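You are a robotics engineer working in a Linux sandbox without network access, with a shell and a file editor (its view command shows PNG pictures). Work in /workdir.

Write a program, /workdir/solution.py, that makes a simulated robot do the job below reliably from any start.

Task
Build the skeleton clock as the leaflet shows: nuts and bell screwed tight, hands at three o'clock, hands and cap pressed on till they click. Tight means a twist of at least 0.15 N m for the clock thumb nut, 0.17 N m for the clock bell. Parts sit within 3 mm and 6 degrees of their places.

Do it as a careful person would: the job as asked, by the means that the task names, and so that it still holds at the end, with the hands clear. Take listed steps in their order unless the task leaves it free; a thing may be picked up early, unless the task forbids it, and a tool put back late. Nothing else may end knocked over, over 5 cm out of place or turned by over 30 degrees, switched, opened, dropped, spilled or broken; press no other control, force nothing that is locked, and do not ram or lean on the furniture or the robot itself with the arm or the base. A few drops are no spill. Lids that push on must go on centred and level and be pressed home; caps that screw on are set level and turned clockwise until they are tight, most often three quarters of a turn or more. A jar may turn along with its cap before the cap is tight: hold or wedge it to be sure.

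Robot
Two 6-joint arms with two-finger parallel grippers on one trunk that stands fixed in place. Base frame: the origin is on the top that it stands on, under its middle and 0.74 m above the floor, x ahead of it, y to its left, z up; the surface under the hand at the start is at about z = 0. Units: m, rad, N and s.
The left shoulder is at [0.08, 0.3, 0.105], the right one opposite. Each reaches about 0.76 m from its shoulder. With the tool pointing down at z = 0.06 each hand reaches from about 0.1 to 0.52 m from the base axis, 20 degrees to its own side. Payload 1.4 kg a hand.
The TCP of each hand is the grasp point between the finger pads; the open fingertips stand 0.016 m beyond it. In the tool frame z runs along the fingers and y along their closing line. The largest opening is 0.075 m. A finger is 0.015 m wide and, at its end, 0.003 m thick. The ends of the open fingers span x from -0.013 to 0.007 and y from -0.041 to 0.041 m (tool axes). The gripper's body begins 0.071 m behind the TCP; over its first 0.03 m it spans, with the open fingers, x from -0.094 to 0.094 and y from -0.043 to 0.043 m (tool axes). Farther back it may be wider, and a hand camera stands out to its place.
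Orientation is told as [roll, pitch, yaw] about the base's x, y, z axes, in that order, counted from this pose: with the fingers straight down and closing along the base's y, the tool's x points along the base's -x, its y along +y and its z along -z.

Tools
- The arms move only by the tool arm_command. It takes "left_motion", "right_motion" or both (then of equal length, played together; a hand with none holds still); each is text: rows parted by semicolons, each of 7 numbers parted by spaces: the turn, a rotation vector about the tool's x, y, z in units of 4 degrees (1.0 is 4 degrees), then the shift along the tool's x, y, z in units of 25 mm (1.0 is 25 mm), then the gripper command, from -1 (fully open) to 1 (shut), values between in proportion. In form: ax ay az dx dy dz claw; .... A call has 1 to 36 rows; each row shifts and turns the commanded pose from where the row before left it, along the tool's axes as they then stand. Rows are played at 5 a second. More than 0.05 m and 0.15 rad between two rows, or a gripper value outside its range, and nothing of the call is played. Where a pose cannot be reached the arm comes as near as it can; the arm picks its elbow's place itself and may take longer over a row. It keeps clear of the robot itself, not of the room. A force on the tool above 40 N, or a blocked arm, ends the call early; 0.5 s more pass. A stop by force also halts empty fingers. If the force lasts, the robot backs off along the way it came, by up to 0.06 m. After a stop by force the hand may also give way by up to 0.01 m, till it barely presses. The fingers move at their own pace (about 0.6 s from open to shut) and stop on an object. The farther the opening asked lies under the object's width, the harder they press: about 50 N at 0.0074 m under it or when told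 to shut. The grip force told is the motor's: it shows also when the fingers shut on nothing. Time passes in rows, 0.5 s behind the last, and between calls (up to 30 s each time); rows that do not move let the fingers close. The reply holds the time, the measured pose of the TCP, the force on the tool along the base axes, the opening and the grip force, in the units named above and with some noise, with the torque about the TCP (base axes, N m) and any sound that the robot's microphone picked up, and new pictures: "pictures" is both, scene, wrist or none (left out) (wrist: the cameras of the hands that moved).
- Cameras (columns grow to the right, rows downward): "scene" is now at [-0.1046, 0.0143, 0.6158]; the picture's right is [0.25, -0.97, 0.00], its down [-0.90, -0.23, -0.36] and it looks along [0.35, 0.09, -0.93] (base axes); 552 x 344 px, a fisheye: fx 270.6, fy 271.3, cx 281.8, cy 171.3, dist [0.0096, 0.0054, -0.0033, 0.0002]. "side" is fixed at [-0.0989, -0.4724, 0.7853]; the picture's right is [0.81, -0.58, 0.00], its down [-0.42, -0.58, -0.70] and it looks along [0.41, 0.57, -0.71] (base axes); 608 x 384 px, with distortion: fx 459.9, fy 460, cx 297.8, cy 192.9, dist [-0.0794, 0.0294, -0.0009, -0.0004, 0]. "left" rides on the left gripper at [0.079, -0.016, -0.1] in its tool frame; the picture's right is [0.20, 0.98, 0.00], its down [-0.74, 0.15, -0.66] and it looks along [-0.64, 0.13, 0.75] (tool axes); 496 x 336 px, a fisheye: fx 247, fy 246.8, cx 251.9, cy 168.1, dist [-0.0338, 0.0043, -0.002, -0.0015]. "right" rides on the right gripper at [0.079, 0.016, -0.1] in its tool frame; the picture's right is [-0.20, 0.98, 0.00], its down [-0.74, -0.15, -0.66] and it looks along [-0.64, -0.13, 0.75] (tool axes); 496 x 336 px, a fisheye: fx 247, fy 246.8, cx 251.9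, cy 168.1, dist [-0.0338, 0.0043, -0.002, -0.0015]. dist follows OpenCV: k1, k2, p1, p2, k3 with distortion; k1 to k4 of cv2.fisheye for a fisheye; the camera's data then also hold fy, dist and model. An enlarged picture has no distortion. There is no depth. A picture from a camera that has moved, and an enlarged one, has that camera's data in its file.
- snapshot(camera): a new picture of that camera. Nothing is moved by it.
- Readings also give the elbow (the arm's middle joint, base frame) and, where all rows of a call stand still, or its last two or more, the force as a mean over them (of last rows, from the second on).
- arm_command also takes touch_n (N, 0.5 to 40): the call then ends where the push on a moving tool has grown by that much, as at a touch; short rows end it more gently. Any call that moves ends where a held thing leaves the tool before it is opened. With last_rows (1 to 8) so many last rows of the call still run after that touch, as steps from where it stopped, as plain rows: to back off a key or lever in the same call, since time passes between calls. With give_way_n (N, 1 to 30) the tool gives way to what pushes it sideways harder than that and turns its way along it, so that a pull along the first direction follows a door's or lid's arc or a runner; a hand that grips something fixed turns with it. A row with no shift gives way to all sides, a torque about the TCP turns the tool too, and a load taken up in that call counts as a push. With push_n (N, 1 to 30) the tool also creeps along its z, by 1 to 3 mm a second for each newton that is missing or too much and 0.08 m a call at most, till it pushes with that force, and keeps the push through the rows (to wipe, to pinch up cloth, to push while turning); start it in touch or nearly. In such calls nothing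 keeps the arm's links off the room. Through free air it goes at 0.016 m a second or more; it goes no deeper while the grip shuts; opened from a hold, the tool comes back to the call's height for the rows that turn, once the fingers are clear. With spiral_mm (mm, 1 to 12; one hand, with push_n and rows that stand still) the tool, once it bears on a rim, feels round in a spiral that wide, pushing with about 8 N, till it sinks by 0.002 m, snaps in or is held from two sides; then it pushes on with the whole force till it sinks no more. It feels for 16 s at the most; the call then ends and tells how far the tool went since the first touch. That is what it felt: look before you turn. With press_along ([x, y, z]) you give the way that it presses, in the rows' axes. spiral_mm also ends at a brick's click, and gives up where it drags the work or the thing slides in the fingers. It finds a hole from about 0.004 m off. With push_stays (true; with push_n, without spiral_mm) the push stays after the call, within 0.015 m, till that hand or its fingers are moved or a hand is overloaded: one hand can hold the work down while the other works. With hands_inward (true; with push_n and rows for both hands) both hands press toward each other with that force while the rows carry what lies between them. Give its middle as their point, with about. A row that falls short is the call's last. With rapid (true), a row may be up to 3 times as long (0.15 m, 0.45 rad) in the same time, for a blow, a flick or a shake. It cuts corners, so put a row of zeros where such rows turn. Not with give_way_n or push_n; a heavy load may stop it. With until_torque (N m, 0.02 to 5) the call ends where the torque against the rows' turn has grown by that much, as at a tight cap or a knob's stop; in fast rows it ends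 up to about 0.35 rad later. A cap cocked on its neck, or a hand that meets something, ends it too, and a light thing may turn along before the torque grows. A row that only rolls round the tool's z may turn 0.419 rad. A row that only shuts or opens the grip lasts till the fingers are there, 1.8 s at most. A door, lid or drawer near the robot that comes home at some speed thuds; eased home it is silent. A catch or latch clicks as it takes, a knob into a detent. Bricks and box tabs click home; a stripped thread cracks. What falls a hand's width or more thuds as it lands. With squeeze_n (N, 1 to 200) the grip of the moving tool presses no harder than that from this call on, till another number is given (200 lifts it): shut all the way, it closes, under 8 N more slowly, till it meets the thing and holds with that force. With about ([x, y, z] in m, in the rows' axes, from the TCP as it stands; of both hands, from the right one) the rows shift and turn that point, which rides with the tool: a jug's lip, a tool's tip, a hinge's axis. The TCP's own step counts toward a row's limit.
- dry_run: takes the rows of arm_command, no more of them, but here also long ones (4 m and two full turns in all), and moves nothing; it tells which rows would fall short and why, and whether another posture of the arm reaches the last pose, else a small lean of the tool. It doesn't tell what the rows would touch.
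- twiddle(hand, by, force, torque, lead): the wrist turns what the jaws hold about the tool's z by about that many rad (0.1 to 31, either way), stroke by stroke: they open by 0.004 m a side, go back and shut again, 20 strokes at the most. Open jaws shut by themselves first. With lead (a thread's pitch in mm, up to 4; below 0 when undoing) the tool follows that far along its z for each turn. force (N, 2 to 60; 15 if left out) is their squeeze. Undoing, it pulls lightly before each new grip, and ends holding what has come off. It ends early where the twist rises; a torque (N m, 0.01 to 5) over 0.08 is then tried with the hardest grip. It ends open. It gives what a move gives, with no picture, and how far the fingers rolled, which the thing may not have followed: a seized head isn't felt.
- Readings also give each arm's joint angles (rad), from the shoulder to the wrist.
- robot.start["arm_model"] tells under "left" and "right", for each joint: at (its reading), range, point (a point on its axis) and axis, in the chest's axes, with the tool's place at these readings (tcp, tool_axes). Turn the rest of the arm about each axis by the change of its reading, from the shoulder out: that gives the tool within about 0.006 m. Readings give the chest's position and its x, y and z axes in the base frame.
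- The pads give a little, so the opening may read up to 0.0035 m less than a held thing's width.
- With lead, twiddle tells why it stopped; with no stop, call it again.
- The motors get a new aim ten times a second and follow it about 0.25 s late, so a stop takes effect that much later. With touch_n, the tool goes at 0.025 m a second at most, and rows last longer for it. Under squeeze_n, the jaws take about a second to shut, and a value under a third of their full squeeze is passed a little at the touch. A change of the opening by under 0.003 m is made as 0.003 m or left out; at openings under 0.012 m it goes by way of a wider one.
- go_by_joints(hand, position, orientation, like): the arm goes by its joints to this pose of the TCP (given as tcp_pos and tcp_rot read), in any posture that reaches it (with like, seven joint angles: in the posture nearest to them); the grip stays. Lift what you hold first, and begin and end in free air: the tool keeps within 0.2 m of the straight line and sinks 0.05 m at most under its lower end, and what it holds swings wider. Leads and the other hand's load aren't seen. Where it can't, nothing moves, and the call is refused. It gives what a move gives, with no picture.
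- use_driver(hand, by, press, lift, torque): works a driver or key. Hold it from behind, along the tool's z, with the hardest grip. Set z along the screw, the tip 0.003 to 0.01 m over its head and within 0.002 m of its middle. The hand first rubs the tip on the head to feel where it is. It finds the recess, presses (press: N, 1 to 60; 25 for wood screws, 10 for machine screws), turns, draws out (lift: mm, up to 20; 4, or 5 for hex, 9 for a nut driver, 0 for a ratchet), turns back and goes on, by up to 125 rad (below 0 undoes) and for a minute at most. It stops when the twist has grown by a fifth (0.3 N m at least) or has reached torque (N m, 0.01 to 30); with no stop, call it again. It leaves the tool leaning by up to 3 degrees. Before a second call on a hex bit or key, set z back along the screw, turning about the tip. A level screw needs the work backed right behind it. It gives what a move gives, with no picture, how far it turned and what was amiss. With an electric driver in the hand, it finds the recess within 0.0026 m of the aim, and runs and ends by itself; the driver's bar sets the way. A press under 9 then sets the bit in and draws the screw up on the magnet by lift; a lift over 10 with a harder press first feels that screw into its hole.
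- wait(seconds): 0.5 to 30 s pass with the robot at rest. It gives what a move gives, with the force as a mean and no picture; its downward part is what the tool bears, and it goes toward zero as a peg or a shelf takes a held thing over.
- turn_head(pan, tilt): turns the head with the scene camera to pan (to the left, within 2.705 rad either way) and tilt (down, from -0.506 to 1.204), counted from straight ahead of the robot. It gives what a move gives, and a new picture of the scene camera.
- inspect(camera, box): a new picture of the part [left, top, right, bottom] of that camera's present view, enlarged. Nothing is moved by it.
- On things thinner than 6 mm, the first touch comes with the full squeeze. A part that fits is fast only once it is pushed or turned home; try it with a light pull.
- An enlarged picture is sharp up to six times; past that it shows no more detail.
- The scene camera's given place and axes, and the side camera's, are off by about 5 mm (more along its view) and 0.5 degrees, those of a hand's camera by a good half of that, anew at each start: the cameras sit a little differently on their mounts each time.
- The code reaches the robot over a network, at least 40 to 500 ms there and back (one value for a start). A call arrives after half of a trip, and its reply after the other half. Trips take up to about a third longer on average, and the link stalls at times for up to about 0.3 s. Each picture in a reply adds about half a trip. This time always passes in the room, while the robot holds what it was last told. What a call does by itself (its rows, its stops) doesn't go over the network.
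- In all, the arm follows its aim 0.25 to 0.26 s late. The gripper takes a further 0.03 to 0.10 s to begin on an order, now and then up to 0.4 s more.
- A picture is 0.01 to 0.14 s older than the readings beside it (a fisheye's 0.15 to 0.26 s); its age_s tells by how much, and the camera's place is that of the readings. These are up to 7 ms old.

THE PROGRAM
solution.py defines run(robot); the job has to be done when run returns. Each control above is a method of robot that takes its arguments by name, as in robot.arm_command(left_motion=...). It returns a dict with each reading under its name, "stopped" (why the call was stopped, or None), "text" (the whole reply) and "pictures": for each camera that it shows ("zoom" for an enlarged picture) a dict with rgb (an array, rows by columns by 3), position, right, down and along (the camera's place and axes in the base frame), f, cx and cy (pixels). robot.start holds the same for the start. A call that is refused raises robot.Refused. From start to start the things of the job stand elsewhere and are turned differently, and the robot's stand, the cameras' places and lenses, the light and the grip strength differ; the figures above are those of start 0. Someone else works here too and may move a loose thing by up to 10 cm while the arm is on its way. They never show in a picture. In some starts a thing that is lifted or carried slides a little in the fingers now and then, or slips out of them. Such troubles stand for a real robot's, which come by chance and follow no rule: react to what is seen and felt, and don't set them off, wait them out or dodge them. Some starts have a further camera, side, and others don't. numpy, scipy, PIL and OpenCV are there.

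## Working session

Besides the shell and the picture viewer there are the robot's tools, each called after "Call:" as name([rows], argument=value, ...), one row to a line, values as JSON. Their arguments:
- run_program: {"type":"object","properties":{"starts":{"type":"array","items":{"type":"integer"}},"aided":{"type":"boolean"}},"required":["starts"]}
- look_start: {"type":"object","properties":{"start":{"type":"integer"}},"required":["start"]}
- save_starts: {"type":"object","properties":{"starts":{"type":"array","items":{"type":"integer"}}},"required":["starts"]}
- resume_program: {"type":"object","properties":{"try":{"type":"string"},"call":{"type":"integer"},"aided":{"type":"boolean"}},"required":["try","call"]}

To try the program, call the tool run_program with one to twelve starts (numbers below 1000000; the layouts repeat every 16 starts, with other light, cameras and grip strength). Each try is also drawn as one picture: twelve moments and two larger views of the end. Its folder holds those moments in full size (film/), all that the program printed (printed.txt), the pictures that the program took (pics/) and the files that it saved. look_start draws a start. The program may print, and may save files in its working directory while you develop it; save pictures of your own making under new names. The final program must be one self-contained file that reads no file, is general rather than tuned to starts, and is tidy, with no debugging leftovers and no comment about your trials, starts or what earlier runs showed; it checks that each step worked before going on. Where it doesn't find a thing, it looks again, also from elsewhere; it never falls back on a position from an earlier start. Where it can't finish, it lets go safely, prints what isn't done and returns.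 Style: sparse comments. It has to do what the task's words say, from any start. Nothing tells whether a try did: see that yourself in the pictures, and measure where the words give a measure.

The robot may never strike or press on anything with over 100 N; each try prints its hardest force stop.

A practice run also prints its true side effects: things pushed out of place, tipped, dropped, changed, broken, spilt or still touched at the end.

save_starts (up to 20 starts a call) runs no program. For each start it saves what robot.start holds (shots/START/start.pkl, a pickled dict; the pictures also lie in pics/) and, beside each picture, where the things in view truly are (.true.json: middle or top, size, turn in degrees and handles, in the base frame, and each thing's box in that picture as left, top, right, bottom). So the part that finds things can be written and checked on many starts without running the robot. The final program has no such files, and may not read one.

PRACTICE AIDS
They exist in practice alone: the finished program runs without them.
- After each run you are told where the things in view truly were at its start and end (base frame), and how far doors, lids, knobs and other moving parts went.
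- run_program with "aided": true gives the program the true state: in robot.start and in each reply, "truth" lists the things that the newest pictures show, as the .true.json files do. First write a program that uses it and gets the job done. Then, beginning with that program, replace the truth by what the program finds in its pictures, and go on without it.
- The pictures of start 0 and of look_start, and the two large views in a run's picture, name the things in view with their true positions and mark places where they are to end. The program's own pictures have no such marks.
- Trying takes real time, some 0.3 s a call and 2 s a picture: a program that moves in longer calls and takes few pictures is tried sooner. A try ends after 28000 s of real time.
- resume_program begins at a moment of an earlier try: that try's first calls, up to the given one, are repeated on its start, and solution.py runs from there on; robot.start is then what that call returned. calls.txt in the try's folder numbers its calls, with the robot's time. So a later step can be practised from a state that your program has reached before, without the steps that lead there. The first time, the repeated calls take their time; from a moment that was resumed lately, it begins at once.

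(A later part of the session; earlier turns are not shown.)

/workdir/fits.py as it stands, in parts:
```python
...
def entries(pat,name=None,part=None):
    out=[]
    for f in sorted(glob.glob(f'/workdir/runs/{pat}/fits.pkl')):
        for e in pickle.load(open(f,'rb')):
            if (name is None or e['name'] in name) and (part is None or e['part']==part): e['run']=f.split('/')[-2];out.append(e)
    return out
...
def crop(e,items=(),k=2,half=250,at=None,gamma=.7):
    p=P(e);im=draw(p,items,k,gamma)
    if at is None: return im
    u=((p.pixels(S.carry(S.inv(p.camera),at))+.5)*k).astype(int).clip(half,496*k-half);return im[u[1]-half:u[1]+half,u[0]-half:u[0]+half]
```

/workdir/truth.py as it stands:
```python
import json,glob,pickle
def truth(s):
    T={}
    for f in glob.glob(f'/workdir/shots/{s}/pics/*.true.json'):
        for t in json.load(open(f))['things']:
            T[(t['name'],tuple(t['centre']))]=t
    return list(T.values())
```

```bash
cd /workdir && cat src/h_build.py dbg.py sol_main.py fits.py rep.py ed.py
```

```text
# ---------------------------------------------------------------- building

TIGHT = {NUT: .15, BELL: .17}
TRAVEL = {NUT: 6, BELL: 3, HOUR: 1, MINUTE: 1, CAP: 1}


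class Builder(Handler):
    """Puts the parts on the clock. Seats are poses in the base's axes; at rise above its seat, a part meets its pin."""
    drift = np.eye(4)

    def sight(self, arm, point, part, place):
        """A picture of the clock round a point on it, and the base's pose as it shows behind the part."""
        screens, doubt = [(part.shape, place)], (3, 3, 3, .015, .015, .02)
        picture = arm.look(carry(self.base, point), 90)
        fit = Fit(self.clock, self.base @ self.drift, [picture], doubt, 2, screens)
        if fit.score < .62:
            stances = [at(0, 0, self.base[2, 3] + up, yaw_of(self.base) + turn)
                       for up, turn in product(range(-6, 7, 3), (-.09, -.045, 0, .045, .09))]
            starts = [M for _, M in best_places(picture, self.clock, stances, grid(self.base[:2, 3], 24, 2), 2, 4, 4)]
            fit = best_of([fit] + [Fit(self.clock, M, [picture], doubt, 2, screens) for M in [self.base] + starts])
        fit = Fit(self.clock, fit.pose, [picture], (1, 1, 1, .006, .006, .006), .7, screens)
        dbg('base', picture, None, fit, self.base, self.clock, screens)  #DBG
        if fit.score < .45:
            raise Trouble('the clock does not show where it was')
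        if apart(fit.pose, self.base) > 4:
            self.base = level(fit.pose, self.base[2, 3])
        self.drift = inv(self.base) @ fit.pose
        return picture, fit.pose

    def gauge(self, arm, part, seat, rise):
        """The seat's pose as seen, and how far off it the held part is."""
        picture, base = self.sight(arm, carry(seat, UP * rise * .6), part, arm.tool @ self.hold)
        self.check_hold(arm, part, picture)
        miss = twist(inv(base @ seat) @ arm.tool @ self.hold)
        print('   miss', miss[:3].round(2), np.degrees(miss[3:]).round(2))  #DBG
        return base @ seat, miss

    def line_up(self, arm, part, seat, rise, free):
        """Brings the held part to just over its pins, by sight; if not free, it is on one of them already."""
        for count in range(10):
            goal, miss = self.gauge(arm, part, seat, rise)
            steady = norm(miss[:2]) < .5 + .04 * count and (count or not free)
            if count == 9 or steady and miss[2] < rise + 4.5 and max(norm(miss[3:5]), abs(miss[5]) * part.keyed) < .012:
                return goal
            over = goal @ at(*miss[:2] * (.35 if count > 1 else 0), rise + (2 if count else 3)) @ inv(self.hold)
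            arm.approach(over) if free else arm.move(over, pace=5)

    def enter(self, arm, part, seat, rise, free):
        """Gets the held part over the tip of its pin; after a miss, it tries a little nearer or farther."""
        for shift in 0, 0, .9, -.9, 1.6, -1.6:
            sightline = turned_like(np.eye(4), inv(self.base) @ arm.tool @ DOWN)[:3, 0]
            goal = self.line_up(arm, part, at(*shift * free * sightline) @ seat, rise, free)
            arm.feel(raised(goal, max(rise - 8, -1.5)) @ inv(self.hold), 6, 2)
            goal, miss = self.gauge(arm, part, seat, rise)
            st(arm, f'entered {rise - miss[2]:.1f}')  #DBG
            if miss[2] < max(rise - 3.5, 1.8) and norm(miss[:2]) < 2:
                return goal
            arm.move(raised(arm.tool, rise + 5 - miss[2]), pace=8)
        raise Trouble(f'the {part.name} does not go onto its pin')

    def thread(self, arm, part, seat, rises):
        """Lowers the held part down its pins till it rests."""
        for rise, onward in zip(rises, (*rises[1:], -8)):
            goal = self.enter(arm, part, seat, rise, rise == rises[0])
            if rise > 8:
                left = arm.feel(raised(goal, onward + 7) @ inv(self.hold), 8, 2)
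                st(arm, f'lowered {left:.1f}')  #DBG

    def seated(self, arm, part, seat, rise):
        """The part and its pose in the base's axes, if from some side it shows on its pin."""
        middle, radius = UP * part.height / 2, max(part.radius, part.height / 2)
        near = apart(arm.tool, self.base @ seat) < 25 and arm.tool[2, 2] < -.9
        goals, best = list(islice(self.viewpoints(arm, carry(self.base @ seat, middle)), 3)), (.5, None, None)
        for goal in [None] * int(near) + goals:
            if goal is not None and not self.goes(arm, goal):
                continue
            _, base = self.sight(arm, seat[:3, 3], part, self.base @ seat)
            picture = arm.look(carry(base @ seat, middle), radius + 15, [(self.clock, base)])
            fit = Fit(part.shape, base @ seat, [picture], part.doubt(1, 2, .02), 1.5)
            if fit.score < .65:
                stances = [at(0, 0, up, turn) for up, turn in product(np.arange(0, rise, 2.5), circle(2 * part.turns if part.keyed else 1))]
                scores = [picture.scan(part.rough, base @ seat @ stance, np.zeros((1, 3)), 2)[0] for stance in stances]
                fit = best_of([fit] + [Fit(part.shape, base @ seat @ stances[i], [picture], part.doubt(1, 2, .04), 1.5)
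                                       for i in np.argsort(scores)[-5:]])
            dbg('seated', picture, part, fit, base @ seat)  #DBG
            place = twelve_ahead(picture, fit.pose) if part is DIAL else fit.pose
            ray, off = place[:3, 3] - picture.camera[:3, 3], (base @ seat - place)[:2, 3]
            place = at(*ray * np.clip(ray[:2] @ off / (ray[:2] @ ray[:2] + .06 * ray @ ray), -.025, .025)) @ place
            if fit.score > best[0] and fit.count > 50 and apart(place, base @ seat) < 5:
                best = fit.score, Thing(part, place, eye=picture.camera[:3, 3]), inv(base) @ place
            if best[0] > .65:
                break
        return best[1:]

    def sweep(self, arm, part, axis):
        """The widest range of headings, clockwise, through which the hand can turn a part on this upright axis."""
        cloud, best, run = self.cloud(arm), [], []
        for heading in arm.bearing(axis) + np.arange(1.8, -1.65, -.1):
            tool = at(*axis) @ part.grasp(heading, .1)
            free = arm.ease(cloud, tool, raised(tool, 5)) > 0 and self.room(raised(tool, 2), part.width + 13, cloud) > 0
            run = run + [heading] if free else []
            best = max(best, run, key=len)
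        if len(best) < 4:
            raise Trouble(f'there is no room to turn the {part.name}')
        return best

    def screw(self, arm, thing):
        """Turns a part that rests on its thread, stroke by stroke; tells whether it got tight."""
        part, drags, stops = thing.part, [], 0
        headings = self.sweep(arm, part, thing.place[:3, 3])

        def grasp(heading, up):
            return at(*thing.place[:3, 3] + up * UP) @ part.grasp(heading, .1)

        arm.open(part.width + 13)
        self.go(arm, grasp(headings[0], part.height - part.grip + 8))
        for _ in range(100 * TRAVEL[part] // len(headings) + 4):
            if not self.locate(arm, thing, 3):
                raise Trouble(f'the {part.name} does not show on its thread')
            arm.settle(grasp(headings[0], 1), 1., 2)
            arm.shut(30 if part is NUT and not stops else 200)
            axis, start = thing.place[:3, 3], arm.tool
            stopped = arm.move(*(spun(start, axis, heading - headings[0]) for heading in headings[1:]), until_torque=.2)
            st(arm, f'turned z {thing.place[2, 3]:.1f}')  #DBG
            if stopped:
                stops += 1
                tight = self.tighten(arm, axis, np.median(drags or [.15]) + TIGHT[part] + .06)
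                if tight or stops > 4:
                    self.release(arm, part, part.height - part.grip + 35, 13)
                    return tight
            else:
                drags.append(arm.torque[2])
            arm.open(part.width + 13)
            now = int(np.argmin(abs(wrap(headings - heading_of(arm.tool)))))
            arm.move(*(grasp(heading, 3) for heading in headings[now::-1]), fine=False)
        return False

    @staticmethod
    def tighten(arm, axis, torque):
        """Turns on in small steps till the wrist holds this torque at rest."""
        arm.shut()
        held = 0
        for _ in range(12):
            arm.move(spun(arm.tool, axis, -.03), pace=10)
            st(arm, f'tighten {torque:.2f}')  #DBG
            held = held + 1 if arm.torque[2] > torque else 0
            if held > 1:
                return True
        return False

    def press(self, arm, thing):
        """Pushes on the part's top with the fingertips, either side of the arbor; tells whether it clicked."""
        part, cloud = thing.part, self.cloud(arm)

        def over(up, turn, lean):
            top = carry(thing.place, UP * part.height)
            return tool_at(top + up * UP, arm.bearing(top) + turn, lean) @ at(-3, 0)

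        way = max(product((0, .6, -.6), (.1, .25)), key=lambda way: arm.ease(cloud, over(0, *way), over(15, *way)) - way[1])
        arm.open(20)
        self.go(arm, over(14, *way))
        for up in 6, 3:
            if not self.locate(arm, thing, 3):
                raise Trouble(f'the {part.name} does not show on the arbor')
            arm.approach(over(up, *way))
        arm.open(3 if part is CAP else 7)
        arm.feel(over(-2, *way), 5)
        for force in 10, 15, 20, 25, 30, None:
            if arm.clicked:
                break
            if force:
                arm.send([arm.row()] * 10, push_n=force, press_along=[float(k) for k in -arm.tool[2, :3]])
            else:
                arm.move(raised(arm.tool, -4), pace=1)
            st(arm, f'pressed {force} {arm.reply.get("heard")}')  #DBG
        arm.move(over(5, *way), pace=3, fine=False)
        self.release(arm, part, 40)
        return arm.clicked

    def fetch(self, part, seat, rise, thing=None):
        """Gets such a part into the left hand, held so that it can go to the seat; gives the seat as it will be turned."""
        for _ in range(3):
            thing = thing or self.find(part)
            places = [thing.place]
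            if part is PILLAR and tilt_of(thing.place) > .7:
                places.append(thing.place @ pose(UP * part.height, (np.pi, 0, 0)))
            for thing.place in places:
                merit, grasp, goal = self.plan(self.left, thing, self.base @ seat, rise + 12, not part.keyed)
                print('plan', part.name, thing.middle.round(), round(thing.score, 2), 'tilt %.0f' % np.degrees(tilt_of(thing.place)), 'merit', round(merit, 2), merit and 'lean %.2f' % -np.arcsin(grasp[2, 0]))  #DBG
                if merit > .2:
                    self.pick(self.left, thing, grasp)
                    return inv(self.base) @ goal
            thing = self.stage(thing, places, self.base @ seat)
        raise Trouble(f'the {part.name} does not come within reach')

    def fit(self, part, seat, *rises):
        """Puts such a part on its seat and makes it fast; tells whether it was felt or heard to be fast."""
        arm, travel = self.left, TRAVEL.get(part, 0)
        rest, brought, fast, tries = raised(seat, travel), False, not travel, 0
        for _ in range(16):
            try:
                self.recover()
                thing, place = self.seated(arm, part, seat if fast else rest, rises[0]) if brought else (None, None)
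                up = place[2, 3] - seat[2, 3] if thing else np.inf
                if thing and up < travel + 2 and tilt_of(place) < .07 and abs(yaw_of(inv(seat) @ place)) * part.keyed < .07:
                    if (fast or arm.clicked and part not in TIGHT) and up < 2 or tries > 2:
                        self.clock.add(part.shape, seat, edges=True)
                        return tries < 3 or fast and up < 2
                    tries += 1
                    fast = self.screw(arm, thing) if part in TIGHT else self.press(arm, thing)
                    continue
                turned = self.fetch(part, rest, rises[0], thing)
                brought, fast, arm.clicked = True, not travel, False
                self.bring(arm, part, self.base @ turned, rises[0] + 10)
                self.thread(arm, part, turned, rises)
                self.release(arm, part, part.height - part.grip + 35)
            except Trouble as trouble:
                print(f'Trying again: {trouble}.')
        raise Lost(f'the {part.name} does not get into its place')

    def withdraw(self):
        """Lets go of whatever is held, on the bench if it can, and parks both arms."""
        for step in self.recover, lambda: self.use(self.right), lambda: self.use(self.left):
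            try:
                step()
            except (Trouble, Lost) as trouble:
                print(f'While withdrawing: {trouble}.')


def steps():
    """The leaflet's steps: the part, its seat, and how far above its resting place it meets pins."""
    train = [(part, at(x, y), top) for part, (x, y, top) in zip((BARREL, BRASS, COPPER, ESCAPE, ANCHOR), PINS.values())]
    frame = [(PILLAR, at(x, y), 57) for x, y in STUDS] + [(PLATE, at(0, 0, 44), 44, 13)]
    fixings = [(NUT, at(x, y, 47), 4) for x, y in STUDS] + [(BELL, at(130, 0, 20), 21)]
    face = [(DIAL, at(0, 0, 41), 41, 6), (HOUR, at(0, 0, 58, -np.pi / 2), 29), (MINUTE, at(0, 0, 68), 19), (CAP, at(0, 0, 78), 9)]
    return train + frame + fixings + face


def run(robot):
    builder, todo = Builder(robot), steps()
    try:
        builder.survey()
        while todo:
            if not builder.fit(*todo[0]):
                print(f'Not sure: the {todo[0][0].name} is in its place, but was not felt or heard to be fast.')
            del todo[0]
    except (Trouble, Lost) as trouble:
        print(f'Stopped: {trouble}. Not done: {", ".join(step[0].name for step in todo)}.')
    else:
        print('The clock is built.')
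    builder.withdraw()
"""dev-only helpers that the #DBG lines call"""
import dev,pickle,numpy as np,cv2,time,os,harness as H,traceback
class D: n=0;robot=None;quiet=False;log=[]
def install(S,robot):
    D.robot=R=H.Rec(robot,False);H.patch(S)
    def tw(M): return S.twist(M)*[1,1,1,57.3,57.3,57.3]
    def f(v,k=1): return '['+' '.join('%.*f'%(k,x) for x in v)+']'
    def dbg(name,p,part,fit,guess,shape=None,screens=()):
        sh=shape or part.shape;fn='%04d_%s'%(R.n,name)
        print('  ',fn,part.name[:6] if part else '','%.2f/%d'%(fit.score,fit.count),f(tw(S.inv(guess)@fit.pose)),'tilt%.0f'%np.degrees(S.tilt_of(fit.pose)))
        cv2.imwrite(fn+'.jpg',dev.draw(p,[(sh,fit.pose,screens)])[...,::-1],[1,80])
        D.log.append(dict(n=R.n,name=name,part=part and part.name,pose=fit.pose,guess=guess,camera=p.camera,f=p.f,cx=p.middle[0],cy=p.middle[1],png=cv2.imencode('.png',p.shot['rgb'])[1],grey=p.grey,gap=getattr(p.screens[0][0],'half',0)*2 if p.screens else 0,tool=p.screens[0][1] if p.screens else None,score=fit.score))
    def st(A,tag=''): print('  ',R.n,tag,'tip',f(S.carry(A.tool,(0,0,16))),'lag',f(tw(S.inv(A.reading)@A.aim)[:3]),'F',f(A.force),'M',f(A.torque,2),'gap %.1f'%A.gap,(A.reply['stopped'] or '')[:40])
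    S.dbg,S.st,S.tw,S.ff=dbg,st,tw,f
    return R
def save(b,name):
    S=dev.sys.modules['S'];parts=S.LOOSE+[S.PLATE]
    class P(pickle.Pickler):
        def persistent_id(s,o):
            if o is D.robot: return 'robot'
            if isinstance(o,S.Part): return o.name
    with open(f'ck_{name}_{D.robot.n}.pkl','wb') as fh: P(fh).dump(b)
    print('== checkpoint',name,D.robot.n,'t=%.0f cpu=%.0f'%(b.left.reply['t'],time.process_time()),flush=True)
def load(path,robot=None):
    dev.sys.modules['S'].Finisher=dev.sys.modules['S'].Builder
    S=dev.sys.modules['S'];parts={p.name:p for p in S.LOOSE+[S.PLATE]}
    class U(pickle.Unpickler):
        def persistent_load(s,k): return D.robot if k=='robot' else parts[k]
    b=U(open(path,'rb')).load()
    if D.robot is not None: D.robot.n=int(path.split('_')[-1][:-4])
    return b
def things(b):
    S=dev.sys.modules['S']
    print(' '.join('%s%.2f(%d,%d%s)'%(t.part.name[:3],t.score,*t.middle[:2],',%d°'%np.degrees(S.tilt_of(t.place)) if S.tilt_of(t.place)>.07 else '') for t in sorted(b.things,key=lambda t:t.part.name) if t.score>.55))
def finish(): pickle.dump(D.log,open('fits.pkl','wb'))
import sys; sys.path.insert(0,'/workdir')
import xrun,dbg,numpy as np
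CK=None;FIRST=0;LAST=19
def main(S,R,b):
    try:
        if not CK: b.survey();dbg.things(b);dbg.save(b,'00')
        for i,step in list(enumerate(S.steps()))[FIRST:LAST]:
            if not b.fit(*step): print('NOT FAST')
            dbg.save(b,'%02d'%(i+1))
        print('BUILT')
    finally: b.withdraw()
def run(robot): xrun.go(robot,main,CK)
from off import *
import glob
def entries(pat,name=None,part=None):
    out=[]
    for f in sorted(glob.glob(f'/workdir/runs/{pat}/fits.pkl')):
        for e in pickle.load(open(f,'rb')):
            if (name is None or e['name'] in name) and (part is None or e['part']==part): e['run']=f.split('/')[-2];out.append(e)
    return out
def P(e):
    p=S.Picture(dict(rgb=cv2.imdecode(e['png'],1),f=e['f'],cx=e['cx'],cy=e['cy']),e['camera'],[(S.Gripper(e['gap']),e['tool'])] if e['tool'] is not None else []);p.grey=e['grey'];return p
def crop(e,items=(),k=2,half=250,at=None,gamma=.7):
    p=P(e);im=draw(p,items,k,gamma)
    if at is None: return im
    u=((p.pixels(S.carry(S.inv(p.camera),at))+.5)*k).astype(int).clip(half,496*k-half);return im[u[1]-half:u[1]+half,u[0]-half:u[0]+half]
"""compact report of a run: python rep.py 038 [start]"""
import sys,glob,re
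for d in sorted(glob.glob(f'/workdir/runs/{sys.argv[1]}_start{sys.argv[2] if len(sys.argv)>2 else "*"}')):
    try: L=open(d+'/out.txt').read().split('\n')
    except FileNotFoundError: continue
    print('#####',d.split('/')[-1],len(L),'lines');out=[];last='';ck=''
    for l in L:
        if l.startswith('== checkpoint'): ck=l.split()[2];last=l
        elif l.startswith(('Trying','Searching','NOT','BUILT','S.','While','Not','Stop','Trace','The ')) or 'Error' in l or 'EVENT' in l and ' snap ' not in l or 'STOP' in l:
            out.append(f'{ck}: '+re.sub(' +',' ',l.replace('Trying again: ',''))[:110])
    n=int(sys.argv[3]) if len(sys.argv)>3 else 14
    print('\n'.join(out if len(out)<=n else out[:n-4]+['...%d more'%(len(out)-n)]+out[-4:]));print(last)
import glob
def sub(a,b):
    fs=[f for f in glob.glob('/workdir/src/*.py') if a in open(f).read()]
    assert len(fs)==1 and open(fs[0]).read().count(a)==1,(fs,a)
    s=open(fs[0]).read();open(fs[0],'w').write(s.replace(a,b))
```

```bash
cd /workdir && cat off.py xrun.py harness.py dev.py solution.py; cat runs/039_start33/out.txt | tail -40 | cut -c1-220
```

```text
from dev import *
from mont import mont
from truth import truth
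import time
S=load()
class Fake:
    def __init__(s,n): s.start=pickle.load(open(f'/workdir/shots/{n%16}/start.pkl','rb'))
def getlog(run,s): return pickle.load(open(f'/workdir/runs/{run}_start{s}/log.pkl','rb'))
def pic(e): return S.Picture(e['shot'],e['camera'],[(S.Gripper(e.get('gap',75)),e['tool'])] if 'tool' in e else [])
def tw(M): return S.twist(M)*[1,1,1,57.3,57.3,57.3]
def bench(s,log):
    b=S.Bench(Fake(s));e=[e for e in log if e['tag']=='bench'][0];b.base,b.leaflet=e['base'],e['leaflet'];b.left.errors,b.right.errors=e['errors']
    return b
"""dev-only: run an experiment function with output to out.txt"""
import dev,dbg,traceback,contextlib,numpy as np
def go(robot,fn,ck=None):
    S=dev.load();R=dbg.install(S,robot)
    with open('out.txt','w',1) as fh, contextlib.redirect_stdout(fh):
      try: fn(S,R,dbg.load('/workdir/runs/'+ck) if ck else S.Builder(R))
      except Exception: traceback.print_exc(file=fh)
      finally: dbg.finish()
def truth(R,name,near=None,cam='left'):
    r=R.snapshot(camera=cam);ts=[t for t in r.get('truth',[]) if name in str(t.get('name'))]
    if near is not None: ts=sorted(ts,key=lambda t:np.linalg.norm(1000*np.array(t['centre'][:2])-near[:2]))[:1]
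    return [{k:v for k,v in t.items() if k not in('box','name','size','boxes')} for t in ts] or str(r.get('truth'))[:300]
import dev,pickle,numpy as np,cv2,time,os
class Rec:
    """wraps the robot: counts calls, prints sounds, stops and (aided) true changes"""
    def __init__(s,robot,verbose=True): s._r=robot;s.start=robot.start;s.Refused=robot.Refused;s.n=0;s.verbose=verbose;s.T=[];s.track(robot.start)
    def track(s,r):
        hands=[1000*np.array(r[k+'_tcp_pos']) for k in('left','right') if r.get(k+'_grasp_force',0)>5] if 'left_tcp_pos' in r else getattr(s,'hands',[])
        s.hands=hands;now=[t for t in r.get('truth') or [] if 'centre' in t]
        for t in now: t['c']=1000*np.array(t['centre'])
        fresh=[]
        for t in now:
            o=[o for o in s.T if o['name']==t['name'] and np.linalg.norm(o['c']-t['c'])<3.5 and abs(o.get('tilt',0)-t.get('tilt',0))<6]
            if not o: fresh.append(t)
        for t in fresh:
            if any(np.linalg.norm(h-t['c'])<55 for h in hands): continue
            same=[o for o in s.T if o['name']==t['name']]
            if len(same)>=(4 if 'pillar' in t['name'] or 'nut' in t['name'] else 1): print('   TRUE',s.n,t['name'][-12:],t['c'].round().astype(int),'tilt',t.get('tilt'),'yaw',t.get('yaw'))
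            s.T.append(t)
    def __getattr__(s,k):
        if k.startswith('_'): raise AttributeError(k)
        f=getattr(s._r,k)
        def g(**a):
            r=f(**a);s.n+=1
            if k!='dry_run': s.track(r)
            st=r.get('stopped') or ''
            if r.get('heard') or 'left the tool' in st or 'passed its limit' in st or 'blocked' in st:
                h='left' if 'left_motion' in a else 'right'
                print('   EVENT',s.n,r.get('heard'),st[:80],(1000*np.array(r.get(h+'_tcp_pos',[0]))).round())
            return r
        return g
LOG=[]
def keep(tag,pic,**k):
    LOG.append(dict(tag=tag,shot=pic.shot,camera=pic.camera,**k))
def patch(S):
    o=S.Picture.__init__
    def init(s,shot,*a,**k): o(s,shot,*a,**k);s.shot=shot
    S.Picture.__init__=init
def save(): pickle.dump(LOG,open('log.pkl','wb'))
import sys,glob,pickle,types,numpy as np,cv2
np.set_printoptions(precision=2,suppress=True,linewidth=200)
def source(): return ''.join(open(f).read() for f in sorted(glob.glob('/workdir/src/*.py')))
def load(text=None):
    m=types.ModuleType('S');sys.modules['S']=m;exec(compile(text or source(),'S','exec'),m.__dict__);return m
def shotpose(S,p): return S.axes_pose(np.array(p['position'])*1000,p['right'],p['down'],p['along'])
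def draw(pic,items,k=1,gamma=1):
    im=(255*(np.clip(pic.image,0,255)/255)**gamma).astype(np.uint8)
    if k!=1: im=cv2.resize(im,None,fx=k,fy=k,interpolation=cv2.INTER_CUBIC)
    for it in items:
        sh,M=it[:2];u=(pic.edges_of(sh,M,*it[2:3])[1]+.5)*k-.5
        for q in u: cv2.circle(im,(int(q[0]*16),int(q[1]*16)),12,(0,255,0),-1,cv2.LINE_AA,4)
    return im
def bundle(S,make,par,free,pics,Ms,doubt,reaches=(1,.6,.3,.1,0),guesses=None):
    """refine shape parameters (numeric derivative through nearest model points)"""
    par=dict(par);Ms=list(Ms);G=list(guesses or Ms)
    for reach in reaches:
      for rep in range(2):
        sh=make(par);n=len(free);N=n+6*len(pics);H=np.eye(N)*1e-2;g=np.zeros(N);sc=[]
        shs=[make({**par,k:par[k]+1e-4}) for k in free]
        for i,(p,M) in enumerate(zip(pics,Ms)):
            p=p[0] if isinstance(p,list) else p
            f=S.Fit.match(p,sh,M,reach,())
            if not f: continue
            sl,mi,cl,sk=S.Fit.misses(M,*f);w=cl/(1+(mi/sk)**2)**2/sk**2;sc.append(np.mean(cl*np.exp(-(mi/sk)**2)))
            Jm=np.zeros((len(mi),N));Jm[:,n+6*i:n+6*i+6]=sl
            from scipy.spatial import cKDTree
            for j,s2 in enumerate(shs):
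                P2=s2.outline(S.carry(S.inv(M),p.camera[:3,3]))[:,:3];d,ix=cKDTree(P2).query(f[1])
                Jm[:,j]=np.where(d<.01,((P2[ix]-f[1])*sl[:,:3]).sum(1)/1e-4,0)
            H+=Jm.T*w@Jm;g+=Jm.T@(w*mi);pr=np.array(doubt,float)**-2;s=slice(n+6*i,n+6*i+6)
            H[s,s]+=np.diag(pr);g[s]-=pr*S.twist(S.inv(G[i])@M)
        x=np.linalg.solve(H,g)
        for j,k in enumerate(free): par[k]+=x[j]
        Ms=[M@S.pose(x[n+6*i:][:3],x[n+6*i+3:][:3]) for i,M in enumerate(Ms)]
    sd=np.sqrt(np.diag(np.linalg.inv(H)))
    print({k:(round(float(par[k]),2),round(float(sd[j]),2)) for j,k in enumerate(free)},np.array(sc))
    return par,Ms
import sys; sys.path.insert(0,'/workdir')
import xrun,dbg,numpy as np,pickle,cv2
from itertools import islice
def main(S,R,b):
    n0=b.notice
    b.notice=lambda tiles,parts,tipped=False,span=90: None if tipped else n0(tiles,parts,tipped,span)
    b.survey();del b.notice;dbg.things(b);dbg.save(b,'00')
    rng=np.random.default_rng(int(abs(b.base[0,3])*1000)%1000);log=[];drops=[]
    for part in S.LOOSE:
      for thing in b.loose(part,.66)[:min(part.count,2)]:
        try:
            arm=b.left if thing.middle[1]>-40 else b.right
            if thing.middle[1]>600 or arm.radius(thing.middle)<170: continue
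            merit,grasp,goal=b.plan(arm,thing,S.level(thing.place),15,True)
            if merit<=0: print('no plan',part.name);continue
            b.pick(arm,thing,grasp)
            tip=S.carry(arm.tool,(0,0,16))+(0,0,rng.uniform(20,70))
            G=S.tool_at(tip,S.heading_of(arm.tool),rng.uniform(.3,.8))
            arm.follow([arm.solve(G,arm.q,stiff=30.)[0]],fine=False)
            arm.open(75);arm.take(R.wait(seconds=2));b.holder=b.hold=None;drops.append((part,tip*(1,1,0)+(0,0,15),arm))
            print('dropped',part.name,tip.round())
        except S.Trouble as t: print('Trying again:',t);arm.open(75);b.holder=None
    dbg.save(b,'dropped')
    for part,spot,arm in drops:
        b.use(arm)
        for k,goal in enumerate(islice(b.viewpoints(arm,spot),3)):
            if not b.goes(arm,goal): continue
            for what in 'wide','near':
                if what=='near':
                    ts=[t for t in truth if part.name.split()[0] in t['name'].replace('clock face','dial')]
                    if not ts: continue
                    c=min((1000*np.array(t['centre']) for t in ts),key=lambda c:np.linalg.norm(c-spot))
                    p=arm.look(c,max(part.radius,part.height/2)+22)
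                else:
                    truth=R.snapshot(camera=arm.side).get('truth',[]);p=arm.look(spot,130)
                log.append(dict(name=what,part=part.name,spot=spot,camera=p.camera,f=p.f,cx=p.middle[0],cy=p.middle[1],png=cv2.imencode('.png',p.shot['rgb'])[1],grey=p.grey,gap=arm.gap,tool=arm.tool,truth=truth,n=R.n))
    dbg.D.log=log
def run(robot): xrun.go(robot,main)
dropped copper wheel [504. 557. 101.]
   0200_locate pillar 0.47/296 [-1.4 -0.7 0.2 -0.7 -0.4 0.0] tilt0
Trying again: the pillar is not where it was
   0206_locate pillar 0.37/294 [0.2 -2.2 2.9 -0.9 -1.8 0.0] tilt0
Trying again: the pillar is not where it was
   0215_locate thumb  0.84/149 [-0.2 -0.6 0.2 -0.4 0.7 -0.0] tilt0
   0219_locate thumb  0.93/149 [-0.2 0.1 0.0 0.1 0.0 -0.0] tilt0
   0222_locate thumb  0.90/149 [-1.1 0.4 0.3 -0.0 0.1 0.0] tilt0
   224 shut tip [239.7 -41.2 7.3] lag [0.6 1.2 -0.1] F [-3.4 -5.3 0.3] M [0.00 -0.08 0.08] gap 22.4 
   0226_hold thumb  0.94/108 [0.7 1.0 0.4 -0.3 -0.3 0.0] tilt1
dropped thumb nut [239. -42. 101.]
   0233_locate thumb  0.70/149 [-1.3 -1.8 0.9 -0.1 0.4 -0.0] tilt0
   0236_locate thumb  0.74/149 [0.1 -0.4 -0.2 -0.1 0.1 -0.0] tilt0
   0240_locate thumb  0.84/149 [-0.9 -0.2 0.3 -0.2 0.1 -0.0] tilt0
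   241 shut tip [160.3 105.2 7.9] lag [-2.0 -0.6 2.5] F [1.2 -3.0 3.4] M [0.08 0.00 0.05] gap 22.9 
   0243_hold thumb  0.86/110 [0.0 0.1 -0.0 -0.4 0.1 0.0] tilt1
dropped thumb nut [161. 104.  61.]
   0253_locate bell 0.68/378 [0.2 1.0 0.6 0.0 -0.1 0.0] tilt1
   0255_locate bell 0.67/369 [0.3 -0.6 0.2 0.1 -0.1 0.0] tilt1
   260 blocked tip [584.6 413.8 30.2] lag [0.0 0.0 0.0] F [2.4 0.8 1.0] M [-0.01 -0.08 -0.01] gap 29.9 stopped in row 2 (left hand): the force 
Trying again: something is in the way by the bell
   0266_locate dial 0.88/497 [-1.2 0.8 -0.7 -0.2 0.1 0.0] tilt0
   0269_locate dial 0.88/470 [0.1 0.2 0.3 -0.0 -0.1 -0.0] tilt0
   0273_locate dial 0.87/456 [-0.1 0.4 -0.2 0.0 0.0 0.1] tilt0
   274 shut tip [430.9 -199.3 19.1] lag [-0.2 -2.8 0.1] F [-3.5 -1.1 1.4] M [0.05 0.02 0.03] gap 19.4 
   0276_hold dial 0.87/408 [0.1 0.2 -0.3 -0.2 0.1 -0.1] tilt1
dropped dial [ 431. -199.   99.]
   0282_locate hour h 0.75/224 [-1.4 -1.6 2.7 0.3 1.3 0.2] tilt0
   0284_locate hour h 0.67/222 [1.1 0.7 -0.1 -0.0 0.1 -0.6] tilt0
   0288_locate hour h 0.67/215 [-0.0 -0.4 0.3 -0.0 -0.0 -0.3] tilt0
   289 shut tip [231.8 -169.0 4.5] lag [-0.1 -1.1 -0.6] F [-0.6 0.3 2.7] M [-0.04 0.02 0.06] gap 14.1 
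   0291_hold hour h 0.59/146 [0.3 0.2 -0.1 0.2 -0.4 1.3] tilt0
dropped hour hand [ 233. -169.   79.]
   0298_locate minute 0.77/257 [-0.2 -1.2 1.0 0.3 0.7 0.5] tilt0
   0301_locate minute 0.71/256 [0.4 -0.3 1.1 -0.0 0.1 -0.3] tilt0
   0304_locate minute 0.67/250 [-0.5 -0.3 -0.4 0.0 -0.0 -0.2] tilt0
   306 shut tip [219.8 -91.7 4.7] lag [1.1 0.3 1.2] F [-1.1 -3.7 -0.0] M [-0.08 -0.01 0.04] gap 14.1 
   0308_hold minute 0.68/185 [1.5 -1.1 2.7 0.0 -9.2 -5.0] tilt9
dropped minute hand [221. -91.  75.]
== checkpoint dropped 311 t=428 cpu=78
```

View /workdir/start0/pics/000_side.png

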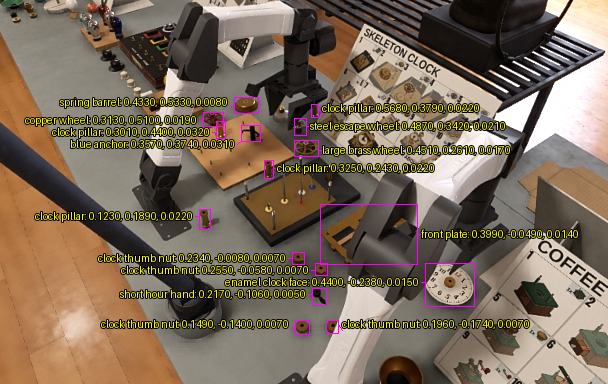

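```bash
cd /workdir && cat mont.py && cat > d1.py <<'E'
from fits import *
es=[e for e in entries('039_*') if e['name']=='near']
print(len(es))
ims=[];seen=set()
for i,e in enumerate(es):
    key=(e['run'],e['part'],tuple(e['spot'].round()))
    ts=[t for t in e['truth'] if e['part'].split()[0] in t['name'].replace('clock face','dial')]
    t=min(ts,key=lambda t:np.linalg.norm(1000*np.array(t['centre'])-e['spot']))
    if key in seen: continue
    if t.get('tilt',0)<5: continue
    seen.add(key)
    im=cv2.resize(crop(e,k=1),(300,300),interpolation=cv2.INTER_AREA)
    cv2.putText(im,'%d %s %s'%(i,e['part'][:6],t.get('tilt')),(3,14),0,.5,(255,255,0),1);ims.append(im)
    print(i,e['run'],e['part'],t.get('tilt'),(1000*np.array(t['centre'])).round(),'moved',np.linalg.norm((1000*np.array(t['centre'])-e['spot'])[:2]).round())
while len(ims)%5: ims.append(0*ims[0])
cv2.imwrite('v/d1.jpg',np.vstack([np.hstack(ims[i:i+5]) for i in range(0,len(ims),5)])[...,::-1])
E
python d1.py
```

```text
import sys
from PIL import Image, ImageDraw
def mont(files,out,cols=3,size=None,label=True):
    ims=[Image.open(f).convert('RGB') if isinstance(f,str) else Image.fromarray(f) for f in files]
    if size:
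        ims=[im.resize((size,int(im.size[1]*size/im.size[0])),Image.LANCZOS) for im in ims]
    w=max(i.size[0] for i in ims);h=max(i.size[1] for i in ims)
    rows=(len(ims)+cols-1)//cols
    W=Image.new('RGB',(w*min(cols,len(ims)),h*rows))
    d=ImageDraw.Draw(W)
    for i,im in enumerate(ims):
        W.paste(im,((i%cols)*w,(i//cols)*h))
        if label and isinstance(files[i],str): d.text(((i%cols)*w+3,(i//cols)*h+2),files[i].split('/')[-1][:-4],fill=(255,255,0))
    W.save(out)
if __name__=='__main__':
    out=sys.argv[1];cols=int(sys.argv[2]);size=int(sys.argv[3])
    mont(sys.argv[4:],out,cols,size or None)
54
3 039_start38 brass wheel 36 [472. 389.  17.] moved 17.0
9 039_start38 escape wheel 180 [198. 487.  21.] moved 70.0
15 039_start38 thumb nut 180 [ 94. -93.   7.] moved 51.0
17 039_start38 thumb nut 90 [131.  36.  12.] moved 16.0
20 039_start38 dial 14 [ 450. -244.   14.] moved 42.0
23 039_start38 hour hand 180 [160. -94.   5.] moved 23.0
26 039_start38 cap 180 [198. 487.  21.] moved 668.0
32 039_start43 brass wheel 36 [394. 328.  27.] moved 7.0
35 039_start43 copper wheel 50 [262. 330.  27.] moved 10.0
38 039_start43 pillar 105 [424. 443.  14.] moved 50.0
47 039_start43 dial 9 [ 411. -242.   16.] moved 13.0
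50 039_start43 minute hand 180 [ 426. -137.    5.] moved 116.0
```

View /workdir/v/d1.jpg

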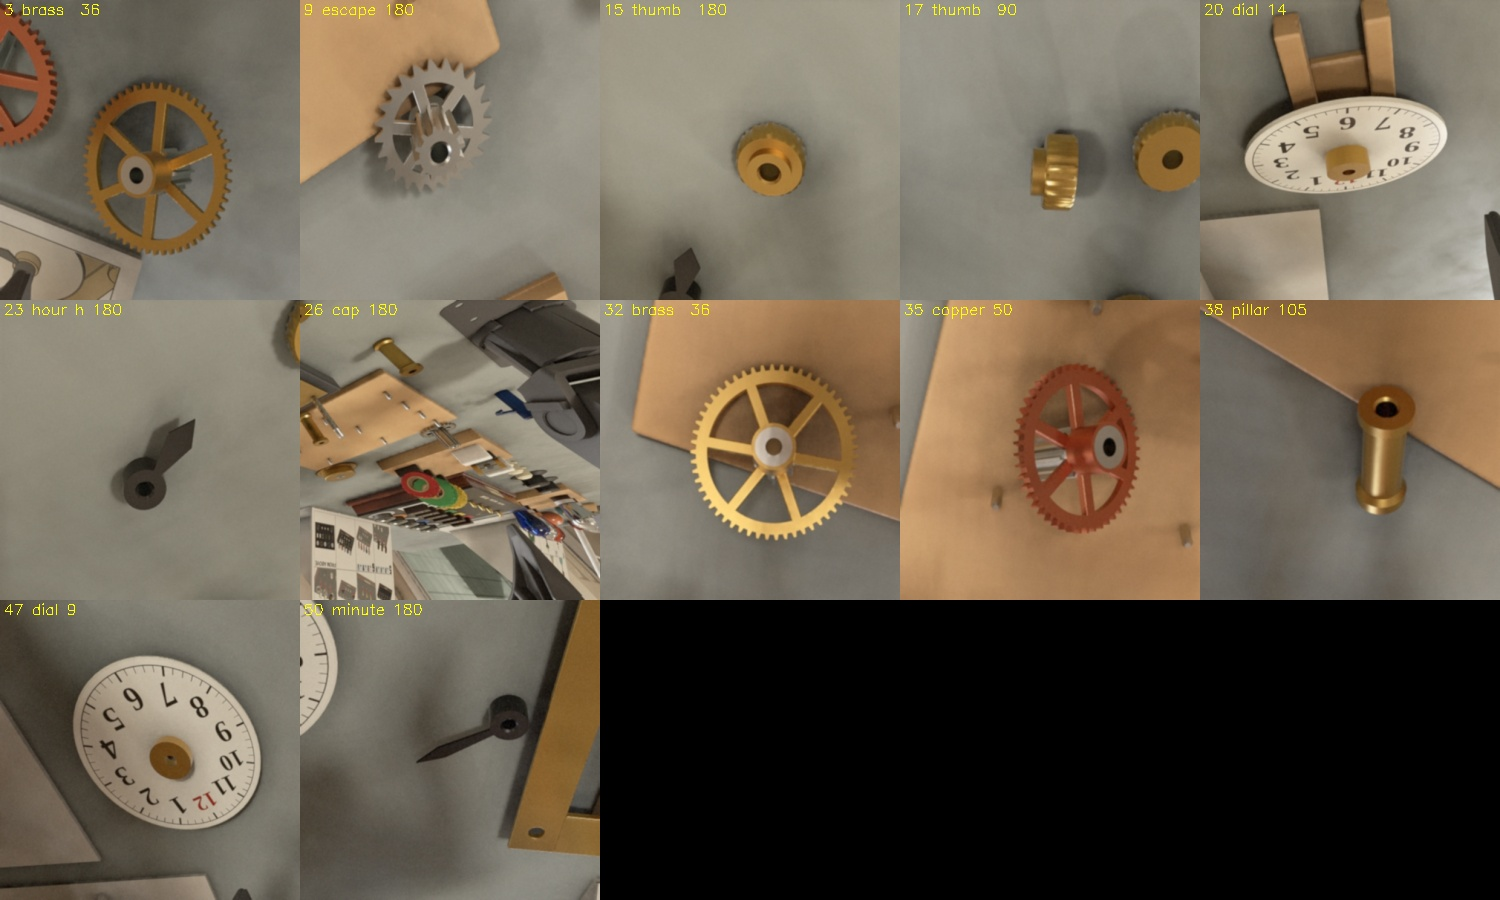

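```bash
cd /workdir && for s in 33 36 38 43; do echo "# $s"; grep -n -B1 "Trying\|Trace\|Error" runs/039_start$s/out.txt | cut -c1-150 | head -14; head -30 runs/039_start$s/out.txt | grep -v TRUE | head -1 | cut -c1-700; done; ls -la runs/039_start33/fits.pkl runs/039_start36/fits.pkl; python mont.py v/a.jpg 3 480 runs/039_start33/0200_locate.jpg runs/039_start33/0206_locate.jpg runs/039_start33/0255_locate.jpg
```

```text
# 33
27-   0200_locate pillar 0.47/296 [-1.4 -0.7 0.2 -0.7 -0.4 0.0] tilt0
28:Trying again: the pillar is not where it was
29-   0206_locate pillar 0.37/294 [0.2 -2.2 2.9 -0.9 -1.8 0.0] tilt0
30:Trying again: the pillar is not where it was
--
45-   260 blocked tip [584.6 413.8 30.2] lag [0.0 0.0 0.0] F [2.4 0.8 1.0] M [-0.01 -0.08 -0.01] gap 29.9 stopped in row 2 (left hand): the force 
46:Trying again: something is in the way by the bell
   no go: there is no clear way
# 36
   no go: there is no clear way
# 38
   no go: there is no clear way
# 43
65-   0281_locate hour h 0.31/208 [19.3 -12.3 -5.2 -3.3 2.3 0.9] tilt4
66:Trying again: the hour hand is not where it was
   no go: there is no clear way
-rw-r--r-- 1 agent agent 7679387 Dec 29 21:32 runs/039_start33/fits.pkl
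-rw-r--r-- 1 agent agent 9152113 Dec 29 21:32 runs/039_start36/fits.pkl
```

View /workdir/v/a.jpg

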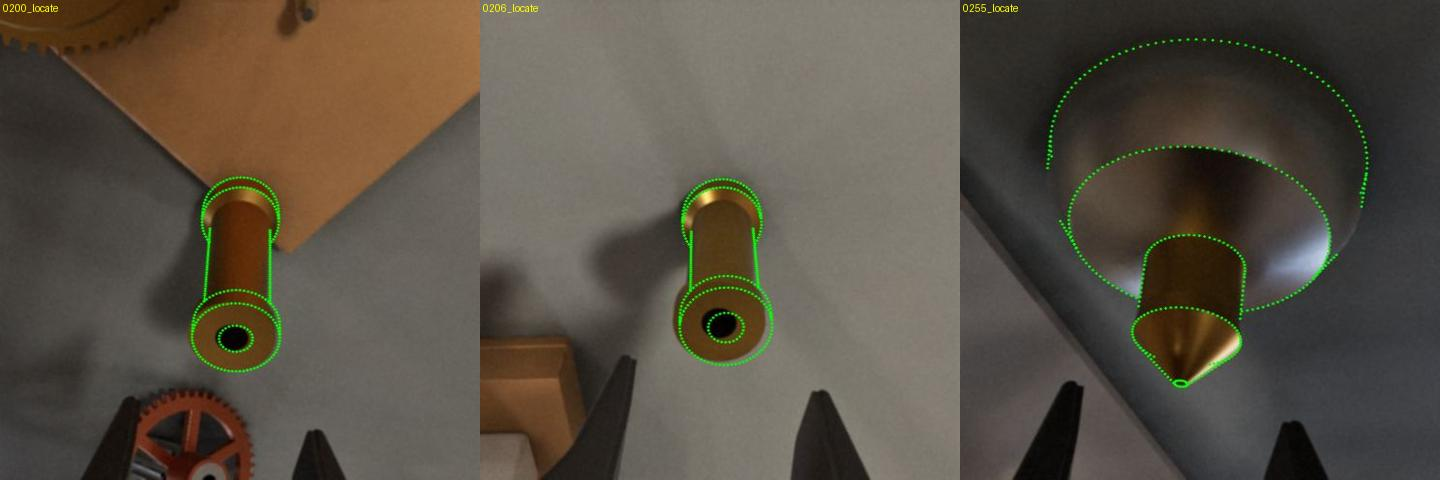

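```bash
cd /workdir && cat > d2.py <<'E'
from fits import *
es=entries('039_*')
print([(r,sum(e['run']==r for e in es)) for r in sorted({e['run'] for e in es})],{e['name'] for e in es})
es=[e for e in es if e['name']=='near']
ims=[]
for i in (9,10,11,36,37,4,17,18,39,40,16,51):
    e=es[i];im=cv2.resize(crop(e,k=1)[68:428,68:428],(400,400),interpolation=cv2.INTER_CUBIC);cv2.putText(im,str(i),(3,14),0,.5,(255,255,0),1);ims.append(im)
cv2.imwrite('v/d1.jpg',np.vstack([np.hstack(ims[i:i+4]) for i in range(0,len(ims),4)])[...,::-1])
E
python d2.py; tail -3 runs/039_start33/out.txt runs/039_start36/out.txt | cut -c1-200
```

```text
[('039_start33', 24), ('039_start36', 26), ('039_start38', 64), ('039_start43', 55)] {'near', 'wide'}tail: option used in invalid context -- 3
```

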